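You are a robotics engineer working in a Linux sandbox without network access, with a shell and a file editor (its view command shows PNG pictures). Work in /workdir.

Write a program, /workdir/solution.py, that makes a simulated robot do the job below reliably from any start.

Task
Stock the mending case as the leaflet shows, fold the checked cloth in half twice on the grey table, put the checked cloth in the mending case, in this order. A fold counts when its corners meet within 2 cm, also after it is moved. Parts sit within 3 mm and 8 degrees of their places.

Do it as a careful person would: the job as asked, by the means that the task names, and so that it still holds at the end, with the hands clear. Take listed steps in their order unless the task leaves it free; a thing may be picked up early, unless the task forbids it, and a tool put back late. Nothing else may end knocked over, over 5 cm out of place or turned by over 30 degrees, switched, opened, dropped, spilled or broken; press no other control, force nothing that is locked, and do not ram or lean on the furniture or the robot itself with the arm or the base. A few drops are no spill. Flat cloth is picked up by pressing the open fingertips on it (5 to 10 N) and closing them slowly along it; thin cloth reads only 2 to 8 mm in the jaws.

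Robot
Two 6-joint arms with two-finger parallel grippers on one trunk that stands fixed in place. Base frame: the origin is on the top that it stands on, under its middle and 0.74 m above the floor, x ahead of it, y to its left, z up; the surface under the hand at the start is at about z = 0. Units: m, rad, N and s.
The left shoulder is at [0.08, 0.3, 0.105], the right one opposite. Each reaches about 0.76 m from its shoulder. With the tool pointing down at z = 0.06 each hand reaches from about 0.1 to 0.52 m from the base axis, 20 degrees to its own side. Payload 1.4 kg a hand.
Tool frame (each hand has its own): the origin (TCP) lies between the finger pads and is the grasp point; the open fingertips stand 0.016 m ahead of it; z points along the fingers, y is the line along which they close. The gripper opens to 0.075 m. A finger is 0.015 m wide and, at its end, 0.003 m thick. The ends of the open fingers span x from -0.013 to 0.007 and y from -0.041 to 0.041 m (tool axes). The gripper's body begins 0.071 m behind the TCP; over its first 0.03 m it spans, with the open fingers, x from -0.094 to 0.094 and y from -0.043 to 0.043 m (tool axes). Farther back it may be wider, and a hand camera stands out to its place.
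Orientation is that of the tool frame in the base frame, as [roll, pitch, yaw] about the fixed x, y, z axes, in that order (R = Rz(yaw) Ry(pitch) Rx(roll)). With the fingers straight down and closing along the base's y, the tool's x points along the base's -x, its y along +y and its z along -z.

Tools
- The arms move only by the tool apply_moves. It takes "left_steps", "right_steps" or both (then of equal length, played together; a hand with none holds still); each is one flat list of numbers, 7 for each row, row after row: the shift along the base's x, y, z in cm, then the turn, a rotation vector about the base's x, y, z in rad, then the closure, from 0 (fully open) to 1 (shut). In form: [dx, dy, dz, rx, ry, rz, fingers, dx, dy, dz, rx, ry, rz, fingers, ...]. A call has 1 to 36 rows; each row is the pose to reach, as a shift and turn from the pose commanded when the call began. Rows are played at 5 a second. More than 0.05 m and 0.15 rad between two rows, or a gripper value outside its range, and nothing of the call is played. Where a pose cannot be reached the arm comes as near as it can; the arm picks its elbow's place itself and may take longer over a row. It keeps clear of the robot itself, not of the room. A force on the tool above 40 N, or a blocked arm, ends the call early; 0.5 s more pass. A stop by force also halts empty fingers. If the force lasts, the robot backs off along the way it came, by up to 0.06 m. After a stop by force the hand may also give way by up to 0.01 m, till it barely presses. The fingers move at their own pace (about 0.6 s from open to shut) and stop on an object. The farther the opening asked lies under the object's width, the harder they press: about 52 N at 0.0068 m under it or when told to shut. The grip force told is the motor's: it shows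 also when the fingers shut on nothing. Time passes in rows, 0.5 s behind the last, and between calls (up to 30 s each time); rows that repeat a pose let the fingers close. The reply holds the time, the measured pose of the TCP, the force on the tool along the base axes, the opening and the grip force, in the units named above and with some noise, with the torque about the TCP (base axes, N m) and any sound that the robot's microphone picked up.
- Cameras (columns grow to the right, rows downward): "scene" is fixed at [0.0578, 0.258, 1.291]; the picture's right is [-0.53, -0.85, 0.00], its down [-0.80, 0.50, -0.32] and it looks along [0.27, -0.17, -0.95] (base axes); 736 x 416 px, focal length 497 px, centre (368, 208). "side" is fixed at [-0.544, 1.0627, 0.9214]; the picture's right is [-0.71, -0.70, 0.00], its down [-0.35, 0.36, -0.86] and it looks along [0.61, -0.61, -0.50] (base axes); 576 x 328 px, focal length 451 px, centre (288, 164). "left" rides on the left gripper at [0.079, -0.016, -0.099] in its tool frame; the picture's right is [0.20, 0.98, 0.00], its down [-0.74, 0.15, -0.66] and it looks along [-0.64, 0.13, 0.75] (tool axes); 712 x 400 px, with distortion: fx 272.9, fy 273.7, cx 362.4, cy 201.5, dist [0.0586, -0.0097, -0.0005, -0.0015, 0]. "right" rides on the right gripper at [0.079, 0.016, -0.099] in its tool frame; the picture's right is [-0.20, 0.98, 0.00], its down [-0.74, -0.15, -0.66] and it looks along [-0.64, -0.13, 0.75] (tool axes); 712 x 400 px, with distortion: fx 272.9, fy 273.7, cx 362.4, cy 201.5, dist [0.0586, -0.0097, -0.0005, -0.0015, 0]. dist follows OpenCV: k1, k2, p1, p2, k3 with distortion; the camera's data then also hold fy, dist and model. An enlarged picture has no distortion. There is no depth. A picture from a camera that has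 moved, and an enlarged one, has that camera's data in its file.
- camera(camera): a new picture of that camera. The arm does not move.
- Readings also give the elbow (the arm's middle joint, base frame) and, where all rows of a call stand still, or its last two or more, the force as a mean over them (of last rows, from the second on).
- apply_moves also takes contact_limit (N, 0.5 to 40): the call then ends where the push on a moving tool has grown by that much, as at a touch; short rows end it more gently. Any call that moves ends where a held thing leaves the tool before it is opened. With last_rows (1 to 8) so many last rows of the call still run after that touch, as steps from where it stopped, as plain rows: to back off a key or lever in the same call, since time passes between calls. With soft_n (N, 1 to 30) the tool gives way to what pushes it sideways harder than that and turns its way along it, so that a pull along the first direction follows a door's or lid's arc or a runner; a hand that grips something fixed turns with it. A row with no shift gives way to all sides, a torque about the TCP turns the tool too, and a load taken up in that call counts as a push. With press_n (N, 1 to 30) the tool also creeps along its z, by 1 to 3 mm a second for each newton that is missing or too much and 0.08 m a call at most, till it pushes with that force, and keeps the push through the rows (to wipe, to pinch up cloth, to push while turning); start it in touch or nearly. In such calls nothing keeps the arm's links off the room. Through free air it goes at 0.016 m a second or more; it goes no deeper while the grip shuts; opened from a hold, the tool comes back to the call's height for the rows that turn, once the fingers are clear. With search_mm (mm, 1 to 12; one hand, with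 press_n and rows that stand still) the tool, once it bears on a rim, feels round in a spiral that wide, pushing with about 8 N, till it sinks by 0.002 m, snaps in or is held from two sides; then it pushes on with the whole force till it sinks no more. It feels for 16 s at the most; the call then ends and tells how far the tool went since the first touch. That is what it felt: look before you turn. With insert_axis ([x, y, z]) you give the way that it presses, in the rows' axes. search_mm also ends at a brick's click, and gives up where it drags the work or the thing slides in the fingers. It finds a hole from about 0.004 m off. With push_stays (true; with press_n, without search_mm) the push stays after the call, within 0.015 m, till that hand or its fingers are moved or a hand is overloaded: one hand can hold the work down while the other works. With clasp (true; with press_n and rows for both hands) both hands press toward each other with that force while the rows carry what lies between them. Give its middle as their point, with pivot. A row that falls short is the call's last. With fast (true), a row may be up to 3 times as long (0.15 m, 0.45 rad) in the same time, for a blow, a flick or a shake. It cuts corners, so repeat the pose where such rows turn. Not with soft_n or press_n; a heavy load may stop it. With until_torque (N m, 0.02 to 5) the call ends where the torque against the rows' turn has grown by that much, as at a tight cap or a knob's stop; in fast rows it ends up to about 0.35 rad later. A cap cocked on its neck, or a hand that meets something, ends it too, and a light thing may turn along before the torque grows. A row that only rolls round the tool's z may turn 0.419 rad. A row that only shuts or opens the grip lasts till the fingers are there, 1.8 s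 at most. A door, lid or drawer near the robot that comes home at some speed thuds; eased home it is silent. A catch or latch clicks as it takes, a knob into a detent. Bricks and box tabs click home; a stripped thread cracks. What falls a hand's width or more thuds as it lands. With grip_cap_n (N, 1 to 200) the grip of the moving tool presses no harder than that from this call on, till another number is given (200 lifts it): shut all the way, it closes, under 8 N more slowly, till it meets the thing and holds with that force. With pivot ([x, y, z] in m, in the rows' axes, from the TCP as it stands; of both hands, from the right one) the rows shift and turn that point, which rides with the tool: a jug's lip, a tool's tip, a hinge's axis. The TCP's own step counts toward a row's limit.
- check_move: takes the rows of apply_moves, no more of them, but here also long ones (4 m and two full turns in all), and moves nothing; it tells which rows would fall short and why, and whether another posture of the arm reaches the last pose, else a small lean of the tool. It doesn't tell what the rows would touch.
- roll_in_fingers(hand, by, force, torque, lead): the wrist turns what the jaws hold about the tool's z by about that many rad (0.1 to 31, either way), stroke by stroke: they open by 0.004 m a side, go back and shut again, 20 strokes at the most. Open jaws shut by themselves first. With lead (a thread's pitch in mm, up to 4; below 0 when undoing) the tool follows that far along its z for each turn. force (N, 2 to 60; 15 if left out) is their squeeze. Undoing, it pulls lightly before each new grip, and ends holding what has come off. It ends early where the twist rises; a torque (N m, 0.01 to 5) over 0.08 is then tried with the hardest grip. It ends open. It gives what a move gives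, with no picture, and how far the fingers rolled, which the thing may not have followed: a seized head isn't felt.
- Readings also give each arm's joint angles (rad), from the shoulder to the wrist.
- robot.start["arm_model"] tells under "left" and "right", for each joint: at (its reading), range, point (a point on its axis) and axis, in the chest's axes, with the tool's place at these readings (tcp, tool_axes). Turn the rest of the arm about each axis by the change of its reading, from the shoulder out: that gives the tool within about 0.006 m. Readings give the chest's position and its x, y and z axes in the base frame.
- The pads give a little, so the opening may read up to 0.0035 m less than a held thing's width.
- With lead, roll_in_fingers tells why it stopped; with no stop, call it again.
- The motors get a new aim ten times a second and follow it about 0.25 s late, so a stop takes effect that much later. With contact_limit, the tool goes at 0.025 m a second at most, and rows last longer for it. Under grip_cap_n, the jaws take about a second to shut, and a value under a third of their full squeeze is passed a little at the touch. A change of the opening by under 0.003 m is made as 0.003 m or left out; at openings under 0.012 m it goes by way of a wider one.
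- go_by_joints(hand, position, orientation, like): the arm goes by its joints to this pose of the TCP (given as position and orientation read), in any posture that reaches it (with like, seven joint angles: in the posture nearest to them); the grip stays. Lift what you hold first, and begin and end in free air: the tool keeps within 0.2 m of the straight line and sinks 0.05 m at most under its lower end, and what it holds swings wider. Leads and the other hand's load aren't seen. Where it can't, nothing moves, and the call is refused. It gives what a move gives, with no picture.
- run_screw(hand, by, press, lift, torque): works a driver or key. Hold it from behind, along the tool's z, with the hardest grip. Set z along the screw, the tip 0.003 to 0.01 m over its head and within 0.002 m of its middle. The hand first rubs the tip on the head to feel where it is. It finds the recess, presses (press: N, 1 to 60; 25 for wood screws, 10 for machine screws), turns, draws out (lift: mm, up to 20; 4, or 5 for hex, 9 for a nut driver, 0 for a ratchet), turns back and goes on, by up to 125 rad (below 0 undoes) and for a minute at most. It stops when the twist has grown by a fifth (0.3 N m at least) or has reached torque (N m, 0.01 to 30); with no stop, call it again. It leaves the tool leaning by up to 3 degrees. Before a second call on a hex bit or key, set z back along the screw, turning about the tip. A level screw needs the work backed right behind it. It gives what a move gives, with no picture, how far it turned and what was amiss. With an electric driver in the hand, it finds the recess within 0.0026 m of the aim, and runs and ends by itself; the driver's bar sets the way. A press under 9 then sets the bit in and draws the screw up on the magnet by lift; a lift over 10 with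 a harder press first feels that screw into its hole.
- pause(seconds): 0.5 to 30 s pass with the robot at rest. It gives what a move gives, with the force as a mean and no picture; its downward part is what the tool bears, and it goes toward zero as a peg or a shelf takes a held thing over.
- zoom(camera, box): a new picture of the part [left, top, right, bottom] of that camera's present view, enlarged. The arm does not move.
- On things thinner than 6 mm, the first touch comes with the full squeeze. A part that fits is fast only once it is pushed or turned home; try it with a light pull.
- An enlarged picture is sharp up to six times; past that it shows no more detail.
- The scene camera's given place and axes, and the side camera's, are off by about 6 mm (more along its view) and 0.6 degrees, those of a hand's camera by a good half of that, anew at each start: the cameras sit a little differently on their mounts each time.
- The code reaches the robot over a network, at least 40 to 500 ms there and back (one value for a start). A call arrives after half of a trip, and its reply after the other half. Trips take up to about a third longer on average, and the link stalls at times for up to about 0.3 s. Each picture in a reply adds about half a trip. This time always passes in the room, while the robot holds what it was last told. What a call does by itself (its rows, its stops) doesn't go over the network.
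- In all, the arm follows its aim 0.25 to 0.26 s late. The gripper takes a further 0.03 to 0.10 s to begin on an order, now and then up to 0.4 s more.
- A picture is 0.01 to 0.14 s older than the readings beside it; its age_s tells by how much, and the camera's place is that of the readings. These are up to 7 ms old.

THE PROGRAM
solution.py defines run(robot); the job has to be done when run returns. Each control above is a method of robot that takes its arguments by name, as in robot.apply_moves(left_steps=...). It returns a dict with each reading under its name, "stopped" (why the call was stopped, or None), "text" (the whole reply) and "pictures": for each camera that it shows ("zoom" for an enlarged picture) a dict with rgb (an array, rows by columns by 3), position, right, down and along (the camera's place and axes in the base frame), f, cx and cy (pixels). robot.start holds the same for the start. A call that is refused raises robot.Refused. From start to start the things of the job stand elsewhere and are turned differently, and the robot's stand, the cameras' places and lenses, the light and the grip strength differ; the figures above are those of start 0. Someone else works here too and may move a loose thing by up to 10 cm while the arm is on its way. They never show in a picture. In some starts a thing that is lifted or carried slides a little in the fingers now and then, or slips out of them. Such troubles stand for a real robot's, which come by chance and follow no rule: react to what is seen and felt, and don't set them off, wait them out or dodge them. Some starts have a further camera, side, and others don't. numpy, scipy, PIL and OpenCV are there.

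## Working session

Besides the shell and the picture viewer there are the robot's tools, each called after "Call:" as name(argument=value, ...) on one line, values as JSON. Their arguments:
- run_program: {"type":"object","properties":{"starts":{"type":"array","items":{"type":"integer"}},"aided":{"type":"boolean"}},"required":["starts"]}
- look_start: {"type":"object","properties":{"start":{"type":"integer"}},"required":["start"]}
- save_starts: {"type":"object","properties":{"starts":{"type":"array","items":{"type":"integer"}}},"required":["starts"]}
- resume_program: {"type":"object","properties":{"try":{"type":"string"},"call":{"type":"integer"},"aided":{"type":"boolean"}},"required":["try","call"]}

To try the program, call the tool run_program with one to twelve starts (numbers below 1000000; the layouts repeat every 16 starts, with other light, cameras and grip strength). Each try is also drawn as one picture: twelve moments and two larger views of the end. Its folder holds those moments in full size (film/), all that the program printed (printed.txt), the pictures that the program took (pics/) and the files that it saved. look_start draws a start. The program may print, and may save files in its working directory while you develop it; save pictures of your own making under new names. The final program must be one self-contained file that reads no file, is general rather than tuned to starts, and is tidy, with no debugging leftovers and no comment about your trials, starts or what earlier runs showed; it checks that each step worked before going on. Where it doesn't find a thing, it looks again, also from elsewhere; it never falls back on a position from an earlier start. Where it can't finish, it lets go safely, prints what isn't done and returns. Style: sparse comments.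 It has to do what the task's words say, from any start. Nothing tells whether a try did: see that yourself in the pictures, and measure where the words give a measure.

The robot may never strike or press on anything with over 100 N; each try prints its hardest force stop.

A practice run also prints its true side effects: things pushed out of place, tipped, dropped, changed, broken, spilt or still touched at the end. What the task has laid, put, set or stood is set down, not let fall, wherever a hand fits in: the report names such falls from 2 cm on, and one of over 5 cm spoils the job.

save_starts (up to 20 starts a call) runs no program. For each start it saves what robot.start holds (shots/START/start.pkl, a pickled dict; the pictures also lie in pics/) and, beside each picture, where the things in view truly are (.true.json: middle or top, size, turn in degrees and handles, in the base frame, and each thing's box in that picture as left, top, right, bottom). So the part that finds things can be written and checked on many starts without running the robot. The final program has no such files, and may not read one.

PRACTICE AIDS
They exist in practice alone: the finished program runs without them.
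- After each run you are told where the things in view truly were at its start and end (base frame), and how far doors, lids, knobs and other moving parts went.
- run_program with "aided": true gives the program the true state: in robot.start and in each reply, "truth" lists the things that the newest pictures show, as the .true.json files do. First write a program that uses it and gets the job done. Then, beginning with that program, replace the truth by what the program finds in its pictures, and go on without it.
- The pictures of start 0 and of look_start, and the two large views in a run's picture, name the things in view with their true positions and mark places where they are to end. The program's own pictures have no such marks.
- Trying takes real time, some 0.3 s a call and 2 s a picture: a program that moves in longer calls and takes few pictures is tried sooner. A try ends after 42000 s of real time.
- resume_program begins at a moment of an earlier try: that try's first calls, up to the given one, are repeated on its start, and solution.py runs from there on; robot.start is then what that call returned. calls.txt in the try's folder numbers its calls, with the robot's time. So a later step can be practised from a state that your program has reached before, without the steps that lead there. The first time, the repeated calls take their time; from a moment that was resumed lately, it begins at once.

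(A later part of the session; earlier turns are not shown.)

View /workdir/start0/pics/000_scene.png

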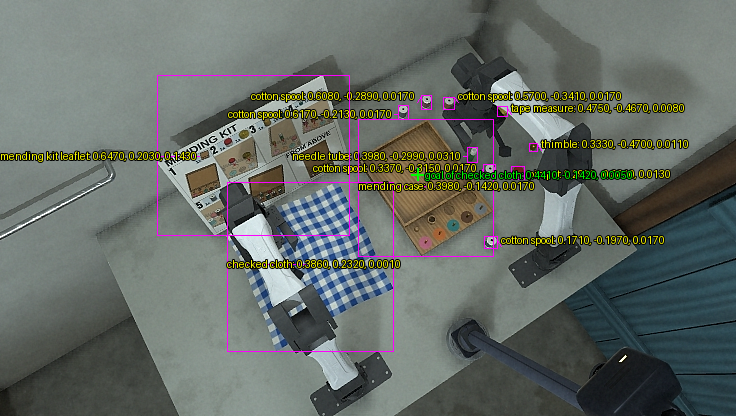

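```bash
cd /workdir && cat old/dev.py old/e3.py old/e2.py t1.py t2.py t3.py; ls runs runs/006_start2 runs/006_start2/pics | head -80
```

```text
import pickle,time
class Dev:
    def __init__(s,robot):
        s.robot=robot; s.log=[]; s.r=robot.start; s.rec('start',robot.start); s.f=open('log.txt','w'); s.n=0
        s.cmd={h:s.pose(h) for h in BASE}; s.g={h:float(s.r[h+'_finger_gap']<.02) for h in BASE}
        s.cams={n:s.call('camera',camera=n)['pictures'][n] for n in ('scene','side')}
    def say(s,*a): print(s.n,*a,file=s.f,flush=True)
    def rec(s,tag,r,**k):
        r=dict(r); r['pictures']={n:{a:b for a,b in p.items() if a!='rgb'} for n,p in r['pictures'].items()}
        s.log.append((tag,r,k))
    def save(s): pickle.dump(s.log,open('log.pkl','wb'))
    def call(s,name,**k):
        r=getattr(s.robot,name)(**k); s.n+=1; s.rec(name,r,cmd=dict(s.cmd),**k)
        if 'right_position' in r: s.r=r
        return r
    def pose(s,h): return np.array(s.r[h+'_position']),Ro.from_euler('xyz',s.r[h+'_orientation']).as_matrix()
    def go(s,h,p,R):
        s.cmd[h]=(np.array(p,float),R); s.call('go_by_joints',hand=h,position=[float(x) for x in p],orientation=Ro.from_matrix(R).as_euler('xyz').tolist()); s.show([h])
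    def show(s,hs):
        for h in hs:
            p,R=s.pose(h); s.say(h[0],s.r['clock'],s.r['stopped'] or '',np.round(p*1000,1),'err',np.round((p-s.cmd[h][0])*1000,1),np.round(np.degrees(rotvec(R@s.cmd[h][1].T)),1),'F',s.r[h+'_contact_force'],'gap',s.r[h+'_finger_gap'],s.r[h+'_finger_force'])
    def play(s,paths,**k):
        n=len(next(iter(paths.values())))
        for a in range(0,n,36):
            args={}
            for h,path in paths.items():
                p0,R0=s.cmd[h]
                args[h+'_steps']=[float(x) for p,R,g in path[a:a+36] for x in (*(100*(p-p0)),*rotvec(R@R0.T),g)]
                p,R,g=path[a:a+36][-1]; s.cmd[h]=(p,R); s.g[h]=g
            s.call('apply_moves',**args,**k); s.show(paths)
            if s.r['stopped']:
                for h in paths: s.cmd[h]=(s.pose(h)[0],s.cmd[h][1])
                break
    def move(s,goals,step=.03,n=None,**k):
        G={h:(np.array(p,float) if p is not None else s.cmd[h][0],R if R is not None else s.cmd[h][1],s.g[h] if g is None else g) for h,(p,R,g) in goals.items()}
        n=n or int(max(max(np.linalg.norm(p-s.cmd[h][0])/step,np.linalg.norm(rotvec(R@s.cmd[h][1].T))/.12) for h,(p,R,g) in G.items()))+1
        s.play({h:[(s.cmd[h][0]+(p-s.cmd[h][0])*t,rot(rotvec(R@s.cmd[h][1].T)*t)@s.cmd[h][1],s.g[h]+(g-s.g[h])*t) for t in np.arange(1,n+1)/n] for h,(p,R,g) in G.items()},**k)
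    def zoom(s,name,P,size):
        p=s.cams[name]; d=np.array(P)-p['position']; z=d@p['along']; u=p['cx']+p['f']*(d@p['right'])/z; v=p['cy']+p['f']*(d@p['down'])/z
        H,W=p['rgb'].shape[:2]; b=min(p['f']*size/z/2,H/2); a=b*W/H; u=np.clip(u,a,W-a); v=np.clip(v,b,H-b)
        return s.call('zoom',camera=name,box=[int(u-a),int(v-b),int(u+a),int(v+b)])
def run(robot):
    d=Dev(robot)
    try: main(d)
    finally: d.save()
def main(d):
    T=d.robot.start['truth']; h='right'
    sc=d.cams['scene']['position']
    d.go('left',[.25,.35,.13],tool(0.2,.1))
    def jm(h,p,R,g=None):
        q0=ik(h,*d.cmd[h]); q1=ik(h,np.array(p),R); n=int(abs(q1-q0).sum()/.11)+2
        d.play({h:[(*fk(h,q0+(q1-q0)*t),d.g[h] if g is None else g) for t in np.arange(1,n+1)/n]})
    P=np.array([.42,.25,.3]); w=sc-P; w/=np.linalg.norm(w); z=np.array([1,-.3,0.]); z-=w*(z@w); z/=np.linalg.norm(z)
    for R,g in ((np.array([-w,np.cross(z,-w),z]).T,0),(np.array([-w,np.cross(z,-w),z]).T,1),(np.array([np.cross(w,z),w,z]).T,1),(np.array([np.cross(-w,z),-w,z]).T,0)):
        if ok('left',P,R):
            jm('left',P,R,g); d.zoom('scene',P-z*.04,.16); d.zoom('scene',P-z*.12,.36); d.call('camera',camera='left')
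    jm('left',[.25,.35,.13],tool(0.2,.1))
    d.go(h,*d.cmd[h])
    for t in sorted([t for t in T if 'centre' in t and t['name'][:3] in('cot','pin','thi','nee','tap')],key=lambda t:t['centre'][0]):
        c=np.array(t['centre']); a=np.arctan2(c[1]+.3,c[0]-.06)
        for back,tilt,z in ((0.0,0,.09),(.06,.4,.10)):
            p=np.array([c[0]-back*np.cos(a),c[1]-back*np.sin(a),z]); R=tool(a,tilt)
            if not ok(h,p,R) or np.hypot(*(p+R@[.08,0,-.1]-BASE[h])[:2])<.1: continue
            jm(h,p,R); pic=d.call('camera',camera=h)['pictures'][h]; d.cams[h]=pic
            d.say(t['name'],c); d.zoom(h,c,.07)
def main(d):
    def cloth(r):
        t=[t for t in r['truth'] if t['name']=='checked cloth']
        d.say({k:v for k,v in t[0].items() if k not in('name','box')} if t else None); return t[0] if t else None
    c=cloth(d.robot.start); C=np.array(c['corners']); mid=C.mean(0)
    def look():
        cloth(d.zoom('scene',mid,.5)); d.zoom('side',mid+[0,0,.05],.35)
    fl,nl,nr,fr=C
    u=(fl+fr-nl-nr); u/=np.linalg.norm(u); v=np.array([-u[1],u[0],0]); yaw=np.arctan2(u[1],u[0])
    Z=np.array([0,0,1.])
    A={'left':fl-u*.03-v*.03,'right':fr-u*.03+v*.03}; B={'left':nl+u*.03-v*.03,'right':nr+u*.03+v*.03}
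    R={'left':tool(yaw-PI/2),'right':tool(yaw+PI/2)}
    for h in BASE: d.go(h,A[h]+Z*.1,R[h])
    d.move({h:(A[h]+Z*.04,None,.3) for h in BASE})
    look()
    for h in BASE:
        d.move({h:(A[h]-Z*.005,None,None)},step=.005,contact_limit=6)
        d.say(d.r['text'][:300])
        d.move({h:(None,None,None)},n=6,press_n=7)
        d.call('camera',camera=h)
        d.move({h:(None,None,1)},n=12,press_n=7)
        d.say(d.r['text'][:200],d.r['text'][-400:])
        d.call('camera',camera=h); d.zoom('side',A[h],.15)
    d.move({h:(d.cmd[h][0]+Z*.05-u*.02,None,None) for h in BASE},step=.015)
    look()
    for h in BASE: d.call('camera',camera=h)
    d.move({h:((A[h]+B[h])/2+Z*.12,None,None) for h in BASE},step=.015)
    look()
    d.move({h:(B[h]+Z*.035,None,None) for h in BASE},step=.015)
    look()
    for h in BASE: d.call('camera',camera=h)
    d.move({h:(None,None,.6) for h in BASE},n=5)
    d.move({h:(B[h]+Z*.12,None,None) for h in BASE},step=.015)
    d.move({h:(BASE[h]+[.3,0,.015],tool(0),None) for h in BASE})
    look()
    h='right'
    for ax in np.eye(3):
        for s in [1]*8+[-1]*10: d.move({h:(d.cmd[h][0]+ax*s*.001,None,None)})
    d.call('pause',seconds=2); d.show([h])
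from devlib import *
import devlib; devlib.VERB=0
log=[]
devlib.dev=lambda *a,**k: log.append(np.round(a[1:],2).tolist())
for i in range(36):
    v=shot(i); t0=time.time(); log.clear(); c=find_case(v); tr=[t for t in truth(i) if t['name']=='mending case' and 'top' in t][0]['top']
    l=fit_case(v,c,.006) if c is not None else None
    print(i,np.round(v.cast,2),int(v.level),None if c is None else np.round(apply(c,TRAY_MIDDLE)-tr,3),l is not None,log,round(time.time()-t0,1))
from devlib import *
import devlib,collections,itertools; devlib.VERB=0
P={}
for i in range(16):
    lists=[[tuple(t['centre'][:2]) for t in json.load(open(f))['things'] if t['name']=='cotton spool'] for j in range(i,36,16) for f in glob.glob(f'shots/{j}/pics/*.true.json')]
    al=set(sum(lists,[])); o=[p for p in itertools.permutations(al) if all([x for x in p if x in l]==l for l in lists)]; assert len(o)==1
    P[i]=dict(zip(THREADS,o[0])); P[i].update({t['name']:t['centre'][:2] for t in truth(i) if t['name'] in SEATS})
json.dump(P,open('v/parts.json','w'))
S=collections.defaultdict(list)
for i in range(36):
  for cam in ('scene','side'):
    v=shot(i,cam); c=find_case(v); l=fit_case(v,c,.006) if c is not None else None
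    if l is None: continue
    c=truecase(i); v.frame=c@l
    def st(n,pts):
        rgb=np.median(lookup(v.rgb,v.project(np.atleast_2d(pts))),0); S[n].append([*(tint(rgb)-v.cast),rgb.mean()/v.level])
    for n,p in case_patches().items(): st(n,apply(c,p))
    st('table',apply(c,[[.1,-.15,0],[.35,-.15,0],[.35,0,0],[-.05,.1,0]]))
    for n,p in trueparts(i).items():
        e=unit(flat(v.eye-p))
        if n in THREADS:
            if unit(v.eye-p)[2]<.8: st(n,p+.011*e+.012*Z)
        else: st(n,p+{'pin pot':.026*Z,'tape measure':.016*Z,'thimble':.016*Z,'needle tube':.02*Z+.007*e}[n])
for n,a in S.items(): print(n,len(a),*np.percentile(a,[10,50,90],axis=0).T.round(2))
from devlib import *
ims=[]
for i in range(36):
    v=shot(i); t0=time.time(); T,m=find_table(v); L,m2=find_leaflet(v)
    tr={t['name']:t for t in truth(i)}; lf=tr['mending kit leaflet']
    print(i,((place(T)-tr['grey table']['top'])[:2]*1000).round(),round(m,2),((apply(L,[.0725,0,0])-lf['centre'])[:2]*1000).round(),round(np.degrees(rotvec(L)[2])-lf['yaw']-90),round(m2,2),round(time.time()-t0,1),end=' | ' if i%2==0 else '\n')
    if i in (0,4,6,10,15,9): ims.append(dots(dots(bgr(v),v.project(apply(L,border(LEAFLET,30)[0])),r=1),v.project(apply(T,border(rectangle(-.39,.39,.595,0),50)[0])),r=1))
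mont(ims,'v/a.png',3,560)
runs:
002_start1
004_start1
005_start4
006_start2
006_start8
006_start9
007_start4
008_start4

runs/006_start2:
calls.txt
film
film.png
log.pkl
log.txt
pics
printed.txt
solution.py

runs/006_start2/pics:
000_left.json
000_left.png
000_right.json
000_right.png
000_scene.json
000_scene.png
000_side.json
000_side.png
001_scene.json
001_scene.png
002_side.json
002_side.png
006_zoom.json
006_zoom.png
007_zoom.json
007_zoom.png
008_left.json
008_left.png
010_zoom.json
010_zoom.png
011_zoom.json
011_zoom.png
012_left.json
012_left.png
015_zoom.json
015_zoom.png
016_zoom.json
016_zoom.png
017_left.json
017_left.png
021_zoom.json
021_zoom.png
022_zoom.json
022_zoom.png
023_left.json
023_left.png
028_right.json
028_right.png
029_zoom.json
029_zoom.png
032_right.json
032_right.png
033_zoom.json
033_zoom.png
035_right.json
035_right.png
036_zoom.json
036_zoom.png
039_right.json
039_right.png
040_zoom.json
040_zoom.png
042_right.json
042_right.png
043_zoom.json
043_zoom.png
046_right.json
046_right.png
047_zoom.json
```

```bash
cd /workdir && cat runs/006_start2/pics/028_right.json; echo; cat runs/006_start2/pics/029_zoom.json; echo; python3 - <<'E'
import pickle
L=pickle.load(open('runs/006_start2/log.pkl','rb'))
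for tag,r,k in L[26:31]:
    print(tag,r.keys(),k)
print(L[28][1]['truth'])
E
fs=$(ls runs/006_start9/pics/*_zoom.png | tail -18); python3 mont.py v/a.png 4 480 $fs
```

```text
{"position": [0.1106, -0.4442, 0.1894], "right": [0.9994, 0.0346, -0.0081], "down": [0.0317, -0.7635, 0.645], "along": [0.0162, -0.6449, -0.7641], "f": 272.9, "cx": 362.4, "cy": 201.5, "fy": 273.7, "dist": [0.0586, -0.0097, -0.0005, -0.0015, 0], "model": "radial", "age_s": 0.023}
{"position": [0.1106, -0.4442, 0.1894], "right": [0.9994, 0.0348, -0.008], "down": [0.0317, -0.7635, 0.6451], "along": [0.0163, -0.6449, -0.7641], "f": 1052.3, "cx": 345.6, "cy": 485.6, "age_s": 0.019}
apply_moves dict_keys(['stopped', 'text', 'clock', 'left_position', 'left_orientation', 'left_contact_force', 'left_torque', 'left_finger_gap', 'left_finger_force', 'left_joint angles', 'left_elbow', 'right_position', 'right_orientation', 'right_contact_force', 'right_torque', 'right_finger_gap', 'right_finger_force', 'right_joint angles', 'right_elbow', "right joints allow a turn about the tool's z of", 'chest position', 'chest axes', 'truth', 'pictures']) {'cmd': {'left': (array([0.25, 0.35, 0.13]), array([[-9.75170327e-01, -1.98669331e-01,  9.78433950e-02],
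       [-1.97676812e-01,  9.80066578e-01,  1.98338381e-02],
       [-9.98334166e-02,  8.33458980e-17, -9.95004165e-01]])), 'right': (array([ 0.118, -0.582,  0.09 ]), array([[-2.01456908e-01,  9.79497378e-01, -1.13672246e-17],
       [ 9.79497378e-01,  2.01456908e-01,  5.02685673e-17],
       [ 2.66145199e-17,  0.00000000e+00, -1.00000000e+00]]))}, 'right_steps': [0.09571137647589323, -0.9726700236948327, 0.08483170198164691, 2.0639201671764428e-17, -3.702935729579572e-18, -0.005618785393320275, 0.0, 0.18010107897629135, -1.9446727085950077, 0.1355695634640247, -4.706007000294558e-17, -2.2508322449103392e-17, -0.011237570786640765, 0.0, 0.25292538658513997, -2.9147081917783146, 0.1523013557459818, 3.5074605657736746e-17, 6.042720024771505e-18, -0.016856356179961292, 0.0, 0.31396921512315407, -3.881474971197596, 0.135159055132672, 8.460517331536027e-17, 2.5573805941834207e-18, -0.022475141573281527, 0.0, 0.3630464132592853, -4.843671869398314, 0.08431866820655665, 5.515216087730825e-17, -5.491562197541609e-18, -0.028093926966601828, 0.0, 0.40000000000000174, -5.799999999999983, 5.551115123125783e-15, 1.2505958120594346e-16, 1.9474489057916152e-17, -0.03371271235992234, 0.0]}
camera dict_keys(['stopped', 'text', 'taken', 'truth', 'pictures']) {'cmd': {'left': (array([0.25, 0.35, 0.13]), array([[-9.75170327e-01, -1.98669331e-01,  9.78433950e-02],
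       [-1.97676812e-01,  9.80066578e-01,  1.98338381e-02],
       [-9.98334166e-02,  8.33458980e-17, -9.95004165e-01]])), 'right': (array([ 0.118, -0.582,  0.09 ]), array([[-2.01456908e-01,  9.79497378e-01, -1.13672246e-17],
       [ 9.79497378e-01,  2.01456908e-01,  5.02685673e-17],
       [ 2.66145199e-17,  0.00000000e+00, -1.00000000e+00]]))}, 'camera': 'right'}
zoom dict_keys(['stopped', 'text', '3.83 times; it has an f, cx and cy of its own', 'truth', 'pictures']) {'cmd': {'left': (array([0.25, 0.35, 0.13]), array([[-9.75170327e-01, -1.98669331e-01,  9.78433950e-02],
       [-1.97676812e-01,  9.80066578e-01,  1.98338381e-02],
       [-9.98334166e-02,  8.33458980e-17, -9.95004165e-01]])), 'right': (array([ 0.118, -0.582,  0.09 ]), array([[-2.01456908e-01,  9.79497378e-01, -1.13672246e-17],
       [ 9.79497378e-01,  2.01456908e-01,  5.02685673e-17],
       [ 2.66145199e-17,  0.00000000e+00, -1.00000000e+00]]))}, 'camera': 'right', 'box': [270, 70, 457, 175]}
apply_moves dict_keys(['stopped', 'text', 'clock', 'left_position', 'left_orientation', 'left_contact_force', 'left_torque', 'left_finger_gap', 'left_finger_force', 'left_joint angles', 'left_elbow', 'right_position', 'right_orientation', 'right_contact_force', 'right_torque', 'right_finger_gap', 'right_finger_force', 'right_joint angles', 'right_elbow', "right joints allow a turn about the tool's z of", 'chest position', 'chest axes', 'truth', 'pictures']) {'cmd': {'left': (array([0.25, 0.35, 0.13]), array([[-9.75170327e-01, -1.98669331e-01,  9.78433950e-02],
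       [-1.97676812e-01,  9.80066578e-01,  1.98338381e-02],
       [-9.98334166e-02,  8.33458980e-17, -9.95004165e-01]])), 'right': (array([ 0.10591259, -0.52323016,  0.1       ]), array([[-0.1855541 ,  0.97949738,  0.07845102],
       [ 0.90217683,  0.20145691, -0.38143425],
       [-0.38941834,  0.        , -0.92106099]]))}, 'right_steps': [-0.0794809450420389, 0.38644183623885997, 0.2500404486172142, -0.026119930091738405, -0.005372184203265343, -1.3865878585616604e-17, 0.0, -0.16027179668973157, 0.7792525287328211, 0.474179830323751, -0.05223986018347673, -0.01074436840653068, 2.7117908381173777e-20, 0.0, -0.24210892183970795, 1.1771502751516727, 0.672168478856891, -0.07835979027521502, -0.016116552609796008, 1.3946869817771476e-17, 0.0, -0.3247267376191812, 1.5788437932518717, 0.8438168636055537, -0.10447972036695348, -0.021488736813061356, 0.0, 0.0, -0.40785824242524776, 1.9830349028261973, 0.9889959502366208, -0.13059965045869168, -0.026860921016326672, 2.794672737763161e-17, 0.0, -0.49123554956145704, 2.3884211202815586, 1.1076374488120044, -0.15671958055043006, -0.032233105219592, 1.3937177027272438e-17, 0.0, -0.5745904225196191, 2.79369826121606, 1.199733948955567, -0.1828395106421684, -0.03760528942285733, 2.8135526079282437e-17, 0.0, -0.6576548109519895, 3.1975630463527582, 1.2653389418259664, -0.20895944073390688, -0.04297747362612269, 4.369879691969402e-19, 0.0, -0.7401613863776302, 3.598715706180877, 1.304566728847853, -0.23507937082564506, -0.048349657829388014, 2.802383064872406e-17, 0.0, -0.8218440766673135, 3.9958625796583047, 1.317592217351382, -0.2611993009173834, -0.05372184203265332, 0.0, 0.0, -0.9024385983532126, 4.38771870233804, 1.3046506034663785, -0.2873192310091216, -0.059094026235918654, 1.4078821695266845e-17, 0.0, -0.9816829858134285, 4.773010379299758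, 1.2660369428140472, -0.3134391611008601, -0.06446621043918399, 1.4117495800579012e-17, 0.0, -1.0593181163866316, 5.150477738293624, 1.202105609733986, -0.33955909119259825, -0.06983839464244931, 1.4159702061467372e-17, 0.0, -1.1350882304790755, 5.518877258536192, 1.1132696459786984, -0.3656790212843367, -0.07521057884571465, 2.8410967807348394e-17, 0.0, -1.2087414457347012, 5.876984270641117, 0.9999999999999926, -0.3917989513760752, -0.08058276304898, 1.4254888689156824e-17, 0.0]}
camera dict_keys(['stopped', 'text', 'taken', 'truth', 'pictures']) {'cmd': {'left': (array([0.25, 0.35, 0.13]), array([[-9.75170327e-01, -1.98669331e-01,  9.78433950e-02],
       [-1.97676812e-01,  9.80066578e-01,  1.98338381e-02],
       [-9.98334166e-02,  8.33458980e-17, -9.95004165e-01]])), 'right': (array([ 0.10591259, -0.52323016,  0.1       ]), array([[-0.1855541 ,  0.97949738,  0.07845102],
       [ 0.90217683,  0.20145691, -0.38143425],
       [-0.38941834,  0.        , -0.92106099]]))}, 'camera': 'right'}
[{'name': 'cotton spool', 'centre': [0.306, -0.59, 0.017], 'size': [0.025, 0.025, 0.034], 'yaw': 42.0, 'tilt': 0, 'foot_top_z': [0.0, 0.034]}, {'name': 'cotton spool', 'centre': [0.118, -0.582, 0.017], 'size': [0.025, 0.025, 0.034], 'yaw': -128.0, 'tilt': 0, 'foot_top_z': [0.0, 0.034]}, {'name': 'cotton spool', 'centre': [0.396, -0.587, 0.017], 'size': [0.025, 0.025, 0.034], 'yaw': -150.0, 'tilt': 0, 'foot_top_z': [0.0, 0.034]}, {'name': 'cotton spool', 'centre': [-0.015, -0.398, 0.017], 'size': [0.025, 0.025, 0.034], 'yaw': 23.0, 'tilt': 0, 'foot_top_z': [0.0, 0.034]}, {'name': 'cotton spool', 'centre': [0.114, -0.524, 0.017], 'size': [0.025, 0.025, 0.034], 'yaw': 66.0, 'tilt': 0, 'foot_top_z': [0.0, 0.034]}, {'name': 'pin pot', 'centre': [0.403, -0.642, 0.013], 'size': [0.029, 0.029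, 0.026], 'yaw': 72.0, 'tilt': 0, 'foot_top_z': [0.0, 0.026]}, {'name': 'thimble', 'centre': [0.24, -0.616, 0.011], 'size': [0.018, 0.018, 0.022], 'yaw': 137.0, 'tilt': 0, 'foot_top_z': [0.0, 0.022]}, {'name': 'needle tube', 'centre': [0.537, -0.478, 0.031], 'size': [0.016, 0.016, 0.061], 'yaw': -17.0, 'tilt': 0, 'foot_top_z': [0.0, 0.061]}, {'name': 'tape measure', 'centre': [0.127, -0.659, 0.008], 'size': [0.036, 0.036, 0.016], 'yaw': 171.0, 'tilt': 0, 'foot_top_z': [0.0, 0.016]}, {'name': 'checked cloth', 'centre': [0.277, -0.04, 0.001], 'corners': [[0.377, 0.17, 0.001], [0.059, 0.07, 0.002], [0.166, -0.246, 0.001], [0.483, -0.146, 0.001]], 'top_z': 0.002, 'own_corners': [[0.059, 0.07, 0.002], [0.166, -0.246, 0.001], [0.483, -0.146, 0.001], [0.377, 0.17, 0.001]], 'lies_open': 1.0}, {'name': 'grey table', 'top': [0.298, -0.17, 0.0], 'size': [1.19, 0.78], 'yaw': -90.0}, {'name': 'mending case', 'top': [0.391, -0.392, 0.005], 'size': [0.22, 0.22], 'yaw': -90.0}, {'name': 'mending case', 'centre': [0.348, -0.392, 0.017], 'size': [0.234, 0.32, 0.034], 'yaw': -90.0, 'tilt': 0, 'foot_top_z': [0.0, 0.034]}]
```

View /workdir/v/a.png

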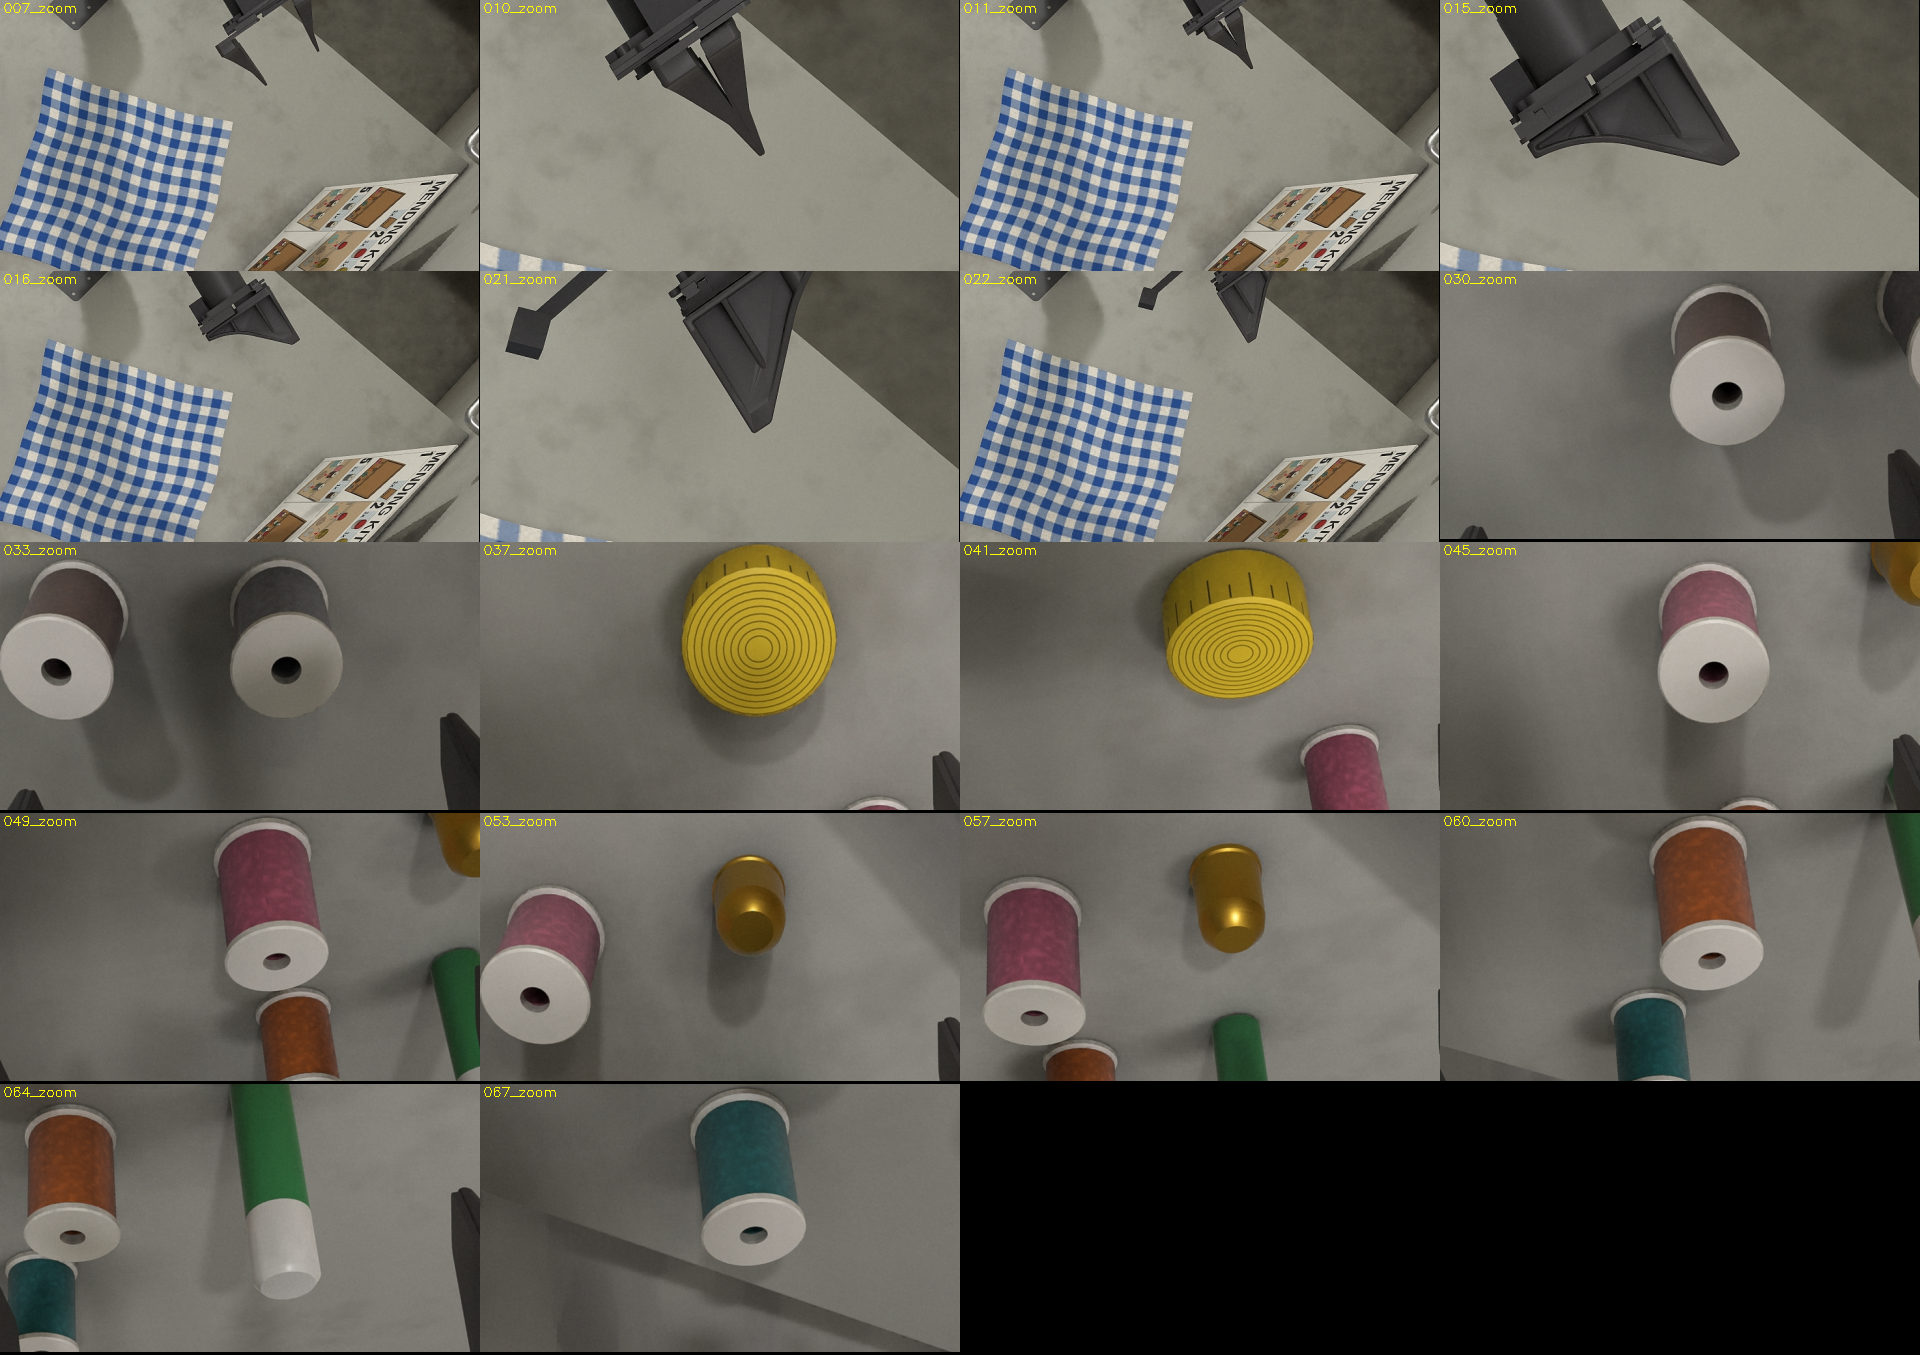

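```bash
cd /workdir && df -h . | tail -1; du -sh runs; tail -5 runs/006_start2/calls.txt | cut -c1-200; python3 - <<'E'
from devlib import *
for run in ('006_start2','006_start9'):
  L=pickle.load(open(f'runs/{run}/log.pkl','rb'))
  prev=None
  for tag,r,k in L:
    if tag=='apply_moves' and 'right_steps' in k:
        p,R=k['cmd']['right']; qa=backward(ROOTS['right'],pose(p,R))
        q=backward(ROOTS['right'],pose(r['right_position'],Rotation.from_euler('xyz',r['right_orientation']).as_matrix()))
        if prev is not None: print(np.round((qa-prev)*1000).astype(int),np.round((qa-q)*1000).astype(int))
        prev=qa
  print()
print(L[-3][1]['text'])
E
```

```text
/dev/vda        252G  1.7G   80G   3% /
124M	runs
54 75.3 s camera
55 75.4 s zoom
56 77.6 s apply_moves
57 77.7 s camera
58 77.8 s zoom
[ -34  216 -245   29    0    0] [  2  12 -17  12  -4   9]
[   0 -612  535 -323    0    0] [ -2 -15  13 -12 -10  -3]
[ -18  922 -968  446    0    0] [  1  15 -12  10   5   3]
[   0 -615  732 -517    0    0] [ -5 -10   2  -7  -7  -3]
[ 333  608 -722  514    0    0] [ 3 11 -5  9  6  1]
[   0 -614  727 -513    0    0] [ -6 -18  14 -15 -10  -5]
[ 186  690 -846  556    0    0] [ 5 12 -6  6  6  2]
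[   0 -627  786 -559    0    0] [ -2 -20  21 -20  -4  -2]
[ 160  232 -258   25    0    0] [  7  12 -11   3   2   4]
[ -77  165 -217   52    0    0] [ -3  18 -24  19  -2   4]
[ 427  103 -148   45    0    0] [  5  21 -28  17   6   5]

[228  20 -21   0   0   0] [ 6  2 -6 -6 -6  3]
[ 218  377 -456   78    0    0] [ 5  6 -7 12  0  4]
[   0 -605  626 -421    0    0] [  1  -6   6 -14  -4  -1]
[   60   933 -1135   601     0     0] [  6  21 -24  18   9   2]
[   0 -653  877 -624    0    0] [ -2 -10   9 -11  -2  -2]
[ 126  641 -856  615    0    0] [  4  14 -10   8   4   1]
[   0 -649  865 -616    0    0] [  1 -12  14 -15   0  -1]
[-131  289 -349   60    0    0] [ -4  16 -19  13  -4   3]
[116 -23  31  -8   0   0] [ 4 -9 -4  7  0  3]
[-168  311 -460  149    0    0] [ -6  17 -12   7  -2  -1]

clock: 91.5
left_position: [0.2505, 0.3471, 0.1295]
left_orientation: [-3.129, 0.108, -2.936]
left_contact_force: [-1.6, -1.5, -1.0]
left_torque: [-0.02, -0.03, 0.02]
left_finger_gap: 0.075
left_finger_force: 0.0
left_joint angles: [-0.246, -0.222, 0.0, 1.99, 1.265, 1.555, -0.042]
left_elbow: [0.023, 0.2908, 0.3629]
right_position: [0.4115, -0.6263, 0.1045]
right_orientation: [-3.14, 0.412, 2.393]
right_contact_force: [-6.8, 6.5, -3.1]
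right_torque: [-0.11, -0.04, -0.02]
right_finger_gap: 0.075
right_finger_force: 0.0
right_joint angles: [-0.749, 0.614, 0.0, 1.11, 1.004, 1.573, 0.002]
right_elbow: [0.1861, -0.417, 0.321]
right joints allow a turn about the tool's z of: [2.094, -2.094]
chest position: [0.0001, 0.0001, 0.1051]
chest axes: [[1.0, 0.0, 0.0], [0.0, 1.0, 0.0], [0.0, 0.0, 1.0]]
```

```bash
cd /workdir && cat >> devlib.py <<'E'
def fingers_in_camera(gap,mount=CAMERA):
    return [apply(inverse(mount),[[x,s*(gap/2+t),z] for x,z in FINGER for t in (0,finger_thickness(z))]) for s in (1,-1)]
def picview(f,cast=None,gap=.075):
    p=json.load(open(f[:-4]+'.json')); rgb=cv2.imread(f)[...,::-1]
    if 'dist' in p:
        K=np.array([[p['f'],0,p['cx']-.5],[0,p['fy'],p['cy']-.5],[0,0,1]]); K2=K.copy(); K2[1,1]=p['f']; rgb=cv2.undistort(rgb,K,np.array(p['dist']),None,K2)
    return View(rgb,p['f'],(p['cx'],p['cy']),picframe(p),tint(grey_of(rgb))-TABLE_TINT if cast is None else cast,None,fingers_in_camera(gap) if gap is not None else ())
E
cat > t4.py <<'E'
from devlib import *
import devlib
log=[]
devlib.dev=lambda *a,**k: log.append(np.round(a[1:],2).tolist())
ims=[]
for f in sorted(glob.glob('runs/004_start1/pics/*_right.png')):
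    v=picview(f); t0=time.time(); log.clear(); c=find_case(v)
    l=fit_case(v,c,.008) if c is not None else None
    print(f[-13:],np.round(v.cast,2),int(v.level),None if c is None else place(c).round(3),l is not None,log,round(time.time()-t0,1))
    im=bgr(v); im[v.free<.5]//=2
    if c is not None: dots(im,v.project(apply(c,CASE_MARKS[:,:3])),(0,0,255))
    if l is not None: dots(im,v.project(CASE_MARKS[:,:3],l))
    ims.append(im)
mont(ims[::3][:12],'v/a.png',3,560)
E
python3 t4.py
```

```text
000_right.png [ 0.01 -0.04] 105 None False [[0.4399999976158142]] 0.2
006_right.png [ 0.02 -0.06] 90 [ 0.214 -0.284 -0.   ] True [[0.8500000238418579], [504, 529]] 0.2
009_right.png [ 0.02 -0.05] 106 [ 0.216 -0.286 -0.   ] True [[0.7900000214576721], [467, 495]] 0.2
012_right.png [ 0.01 -0.05] 111 [ 0.214 -0.288 -0.   ] True [[0.8399999737739563], [483, 505]] 0.2
014_right.png [-0.   -0.05] 105 [ 0.212 -0.284  0.   ] True [[0.8500000238418579], [490, 510]] 0.2
016_right.png [ 0.02 -0.06] 99 [ 0.214 -0.284  0.   ] True [[0.8500000238418579], [496, 522]] 0.2
019_right.png [-0.01 -0.05] 109 [ 0.21  -0.284  0.   ] True [[0.8700000047683716], [532, 552]] 0.2
022_right.png [-0.01 -0.04] 115 [ 0.212 -0.288 -0.   ] True [[0.8100000023841858], [442, 478]] 0.2
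024_right.png [ 0.02 -0.05] 98 [ 0.218 -0.284  0.   ] True [[0.8500000238418579], [498, 515]] 0.2
026_right.png [ 0.02 -0.06] 101 [ 0.216 -0.282 -0.   ] True [[0.8100000023841858], [511, 528]] 0.2
030_right.png [ 0.02 -0.05] 105 [ 0.214 -0.288 -0.   ] True [[0.7699999809265137], [465, 495]] 0.2
032_right.png [ 0.01 -0.05] 103 [ 0.212 -0.286  0.   ] True [[0.8100000023841858], [473, 497]] 0.2
034_right.png [ 0.02 -0.05] 108 [ 0.216 -0.286 -0.   ] True [[0.8100000023841858], [479, 504]] 0.2
037_right.png [ 0.02 -0.05] 105 [ 0.212 -0.282 -0.   ] True [[0.8299999833106995], [449, 490]] 0.2
040_right.png [ 0.02 -0.06] 94 [ 0.212 -0.292 -0.   ] True [[0.6899999976158142], [438, 464]] 0.2
043_right.png [ 0.02 -0.05] 98 [ 0.214 -0.288 -0.   ] True [[0.6700000166893005], [395, 422]] 0.2
045_right.png [ 0.02 -0.04] 96 [ 0.216 -0.292 -0.   ] True [[0.6499999761581421], [395, 431]] 0.2
048_right.png [ 0.01 -0.05] 100 [ 0.206 -0.28  -0.   ] True [[0.7200000286102295], [416, 441]] 0.2
051_right.png [ 0.01 -0.05] 110 [ 0.214 -0.29  -0.   ] True [[0.8399999737739563], [496, 520]] 0.2
054_right.png [ 0.02 -0.05] 105 [ 0.218 -0.29  -0.   ] True [[0.6899999976158142], [438, 459]] 0.2
056_right.png [ 0.   -0.07] 118 [ 0.21  -0.282  0.   ] True [[0.6100000143051147], [329, 345]] 0.2
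059_right.png [ 0.02 -0.05] 103 [ 0.216 -0.28  -0.   ] True [[0.8399999737739563], [432, 456]] 0.2
062_right.png [ 0.02 -0.04] 99 [ 0.212 -0.292 -0.   ] True [[0.6000000238418579], [332, 362]] 0.2
065_right.png [-0.02 -0.03] 122 [ 0.202 -0.286 -0.   ] True [[0.6499999761581421], [344, 357]] 0.2
068_right.png [ 0.02 -0.04] 104 [ 0.216 -0.292 -0.   ] True [[0.6700000166893005], [404, 425]] 0.2
070_right.png [-0.02 -0.02] 129 [ 0.206 -0.278  0.   ] True [[0.7200000286102295], [347, 376]] 0.2
074_right.png [ 0.02 -0.06] 95 [ 0.212 -0.29   0.   ] True [[0.8700000047683716], [510, 536]] 0.2
076_right.png [ 0.02 -0.05] 97 [ 0.216 -0.29   0.   ] True [[0.7400000095367432], [448, 489]] 0.2
079_right.png [ 0.01 -0.05] 111 [ 0.206 -0.284 -0.   ] True [[0.6899999976158142], [411, 429]] 0.2
081_right.png [-0.   -0.04] 111 [ 0.202 -0.282 -0.   ] True [[0.7400000095367432], [421, 438]] 0.2
084_right.png [-0.02 -0.03] 123 [ 0.206 -0.28   0.   ] True [[0.6200000047683716], [318, 336]] 0.2
087_right.png [ 0.02 -0.06] 102 [ 0.208 -0.29  -0.   ] True [[0.7799999713897705], [486, 509]] 0.2
089_right.png [ 0.02 -0.06] 92 [ 0.208 -0.292  0.   ] True [[0.6200000047683716], [391, 421]] 0.2
091_right.png [ 0.02 -0.04] 100 [ 0.216 -0.29  -0.   ] True [[0.7300000190734863], [442, 473]] 0.2
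095_right.png [ 0.02 -0.04] 100 [ 0.204 -0.296  0.   ] True [[0.8100000023841858], [478, 522]] 0.2
097_right.png [ 0.02 -0.05] 106 [ 0.218 -0.294 -0.   ] True [[0.5099999904632568], [278, 301]] 0.2
099_right.png [ 0.01 -0.05] 115 [ 0.212 -0.29  -0.   ] True [[0.8100000023841858], [453, 482]] 0.2
102_right.png [ 0.02 -0.04] 100 None False [[0.23999999463558197]] 0.1
107_right.png [ 0.02 -0.04] 105 None False [[0.23000000417232513]] 0.1
```

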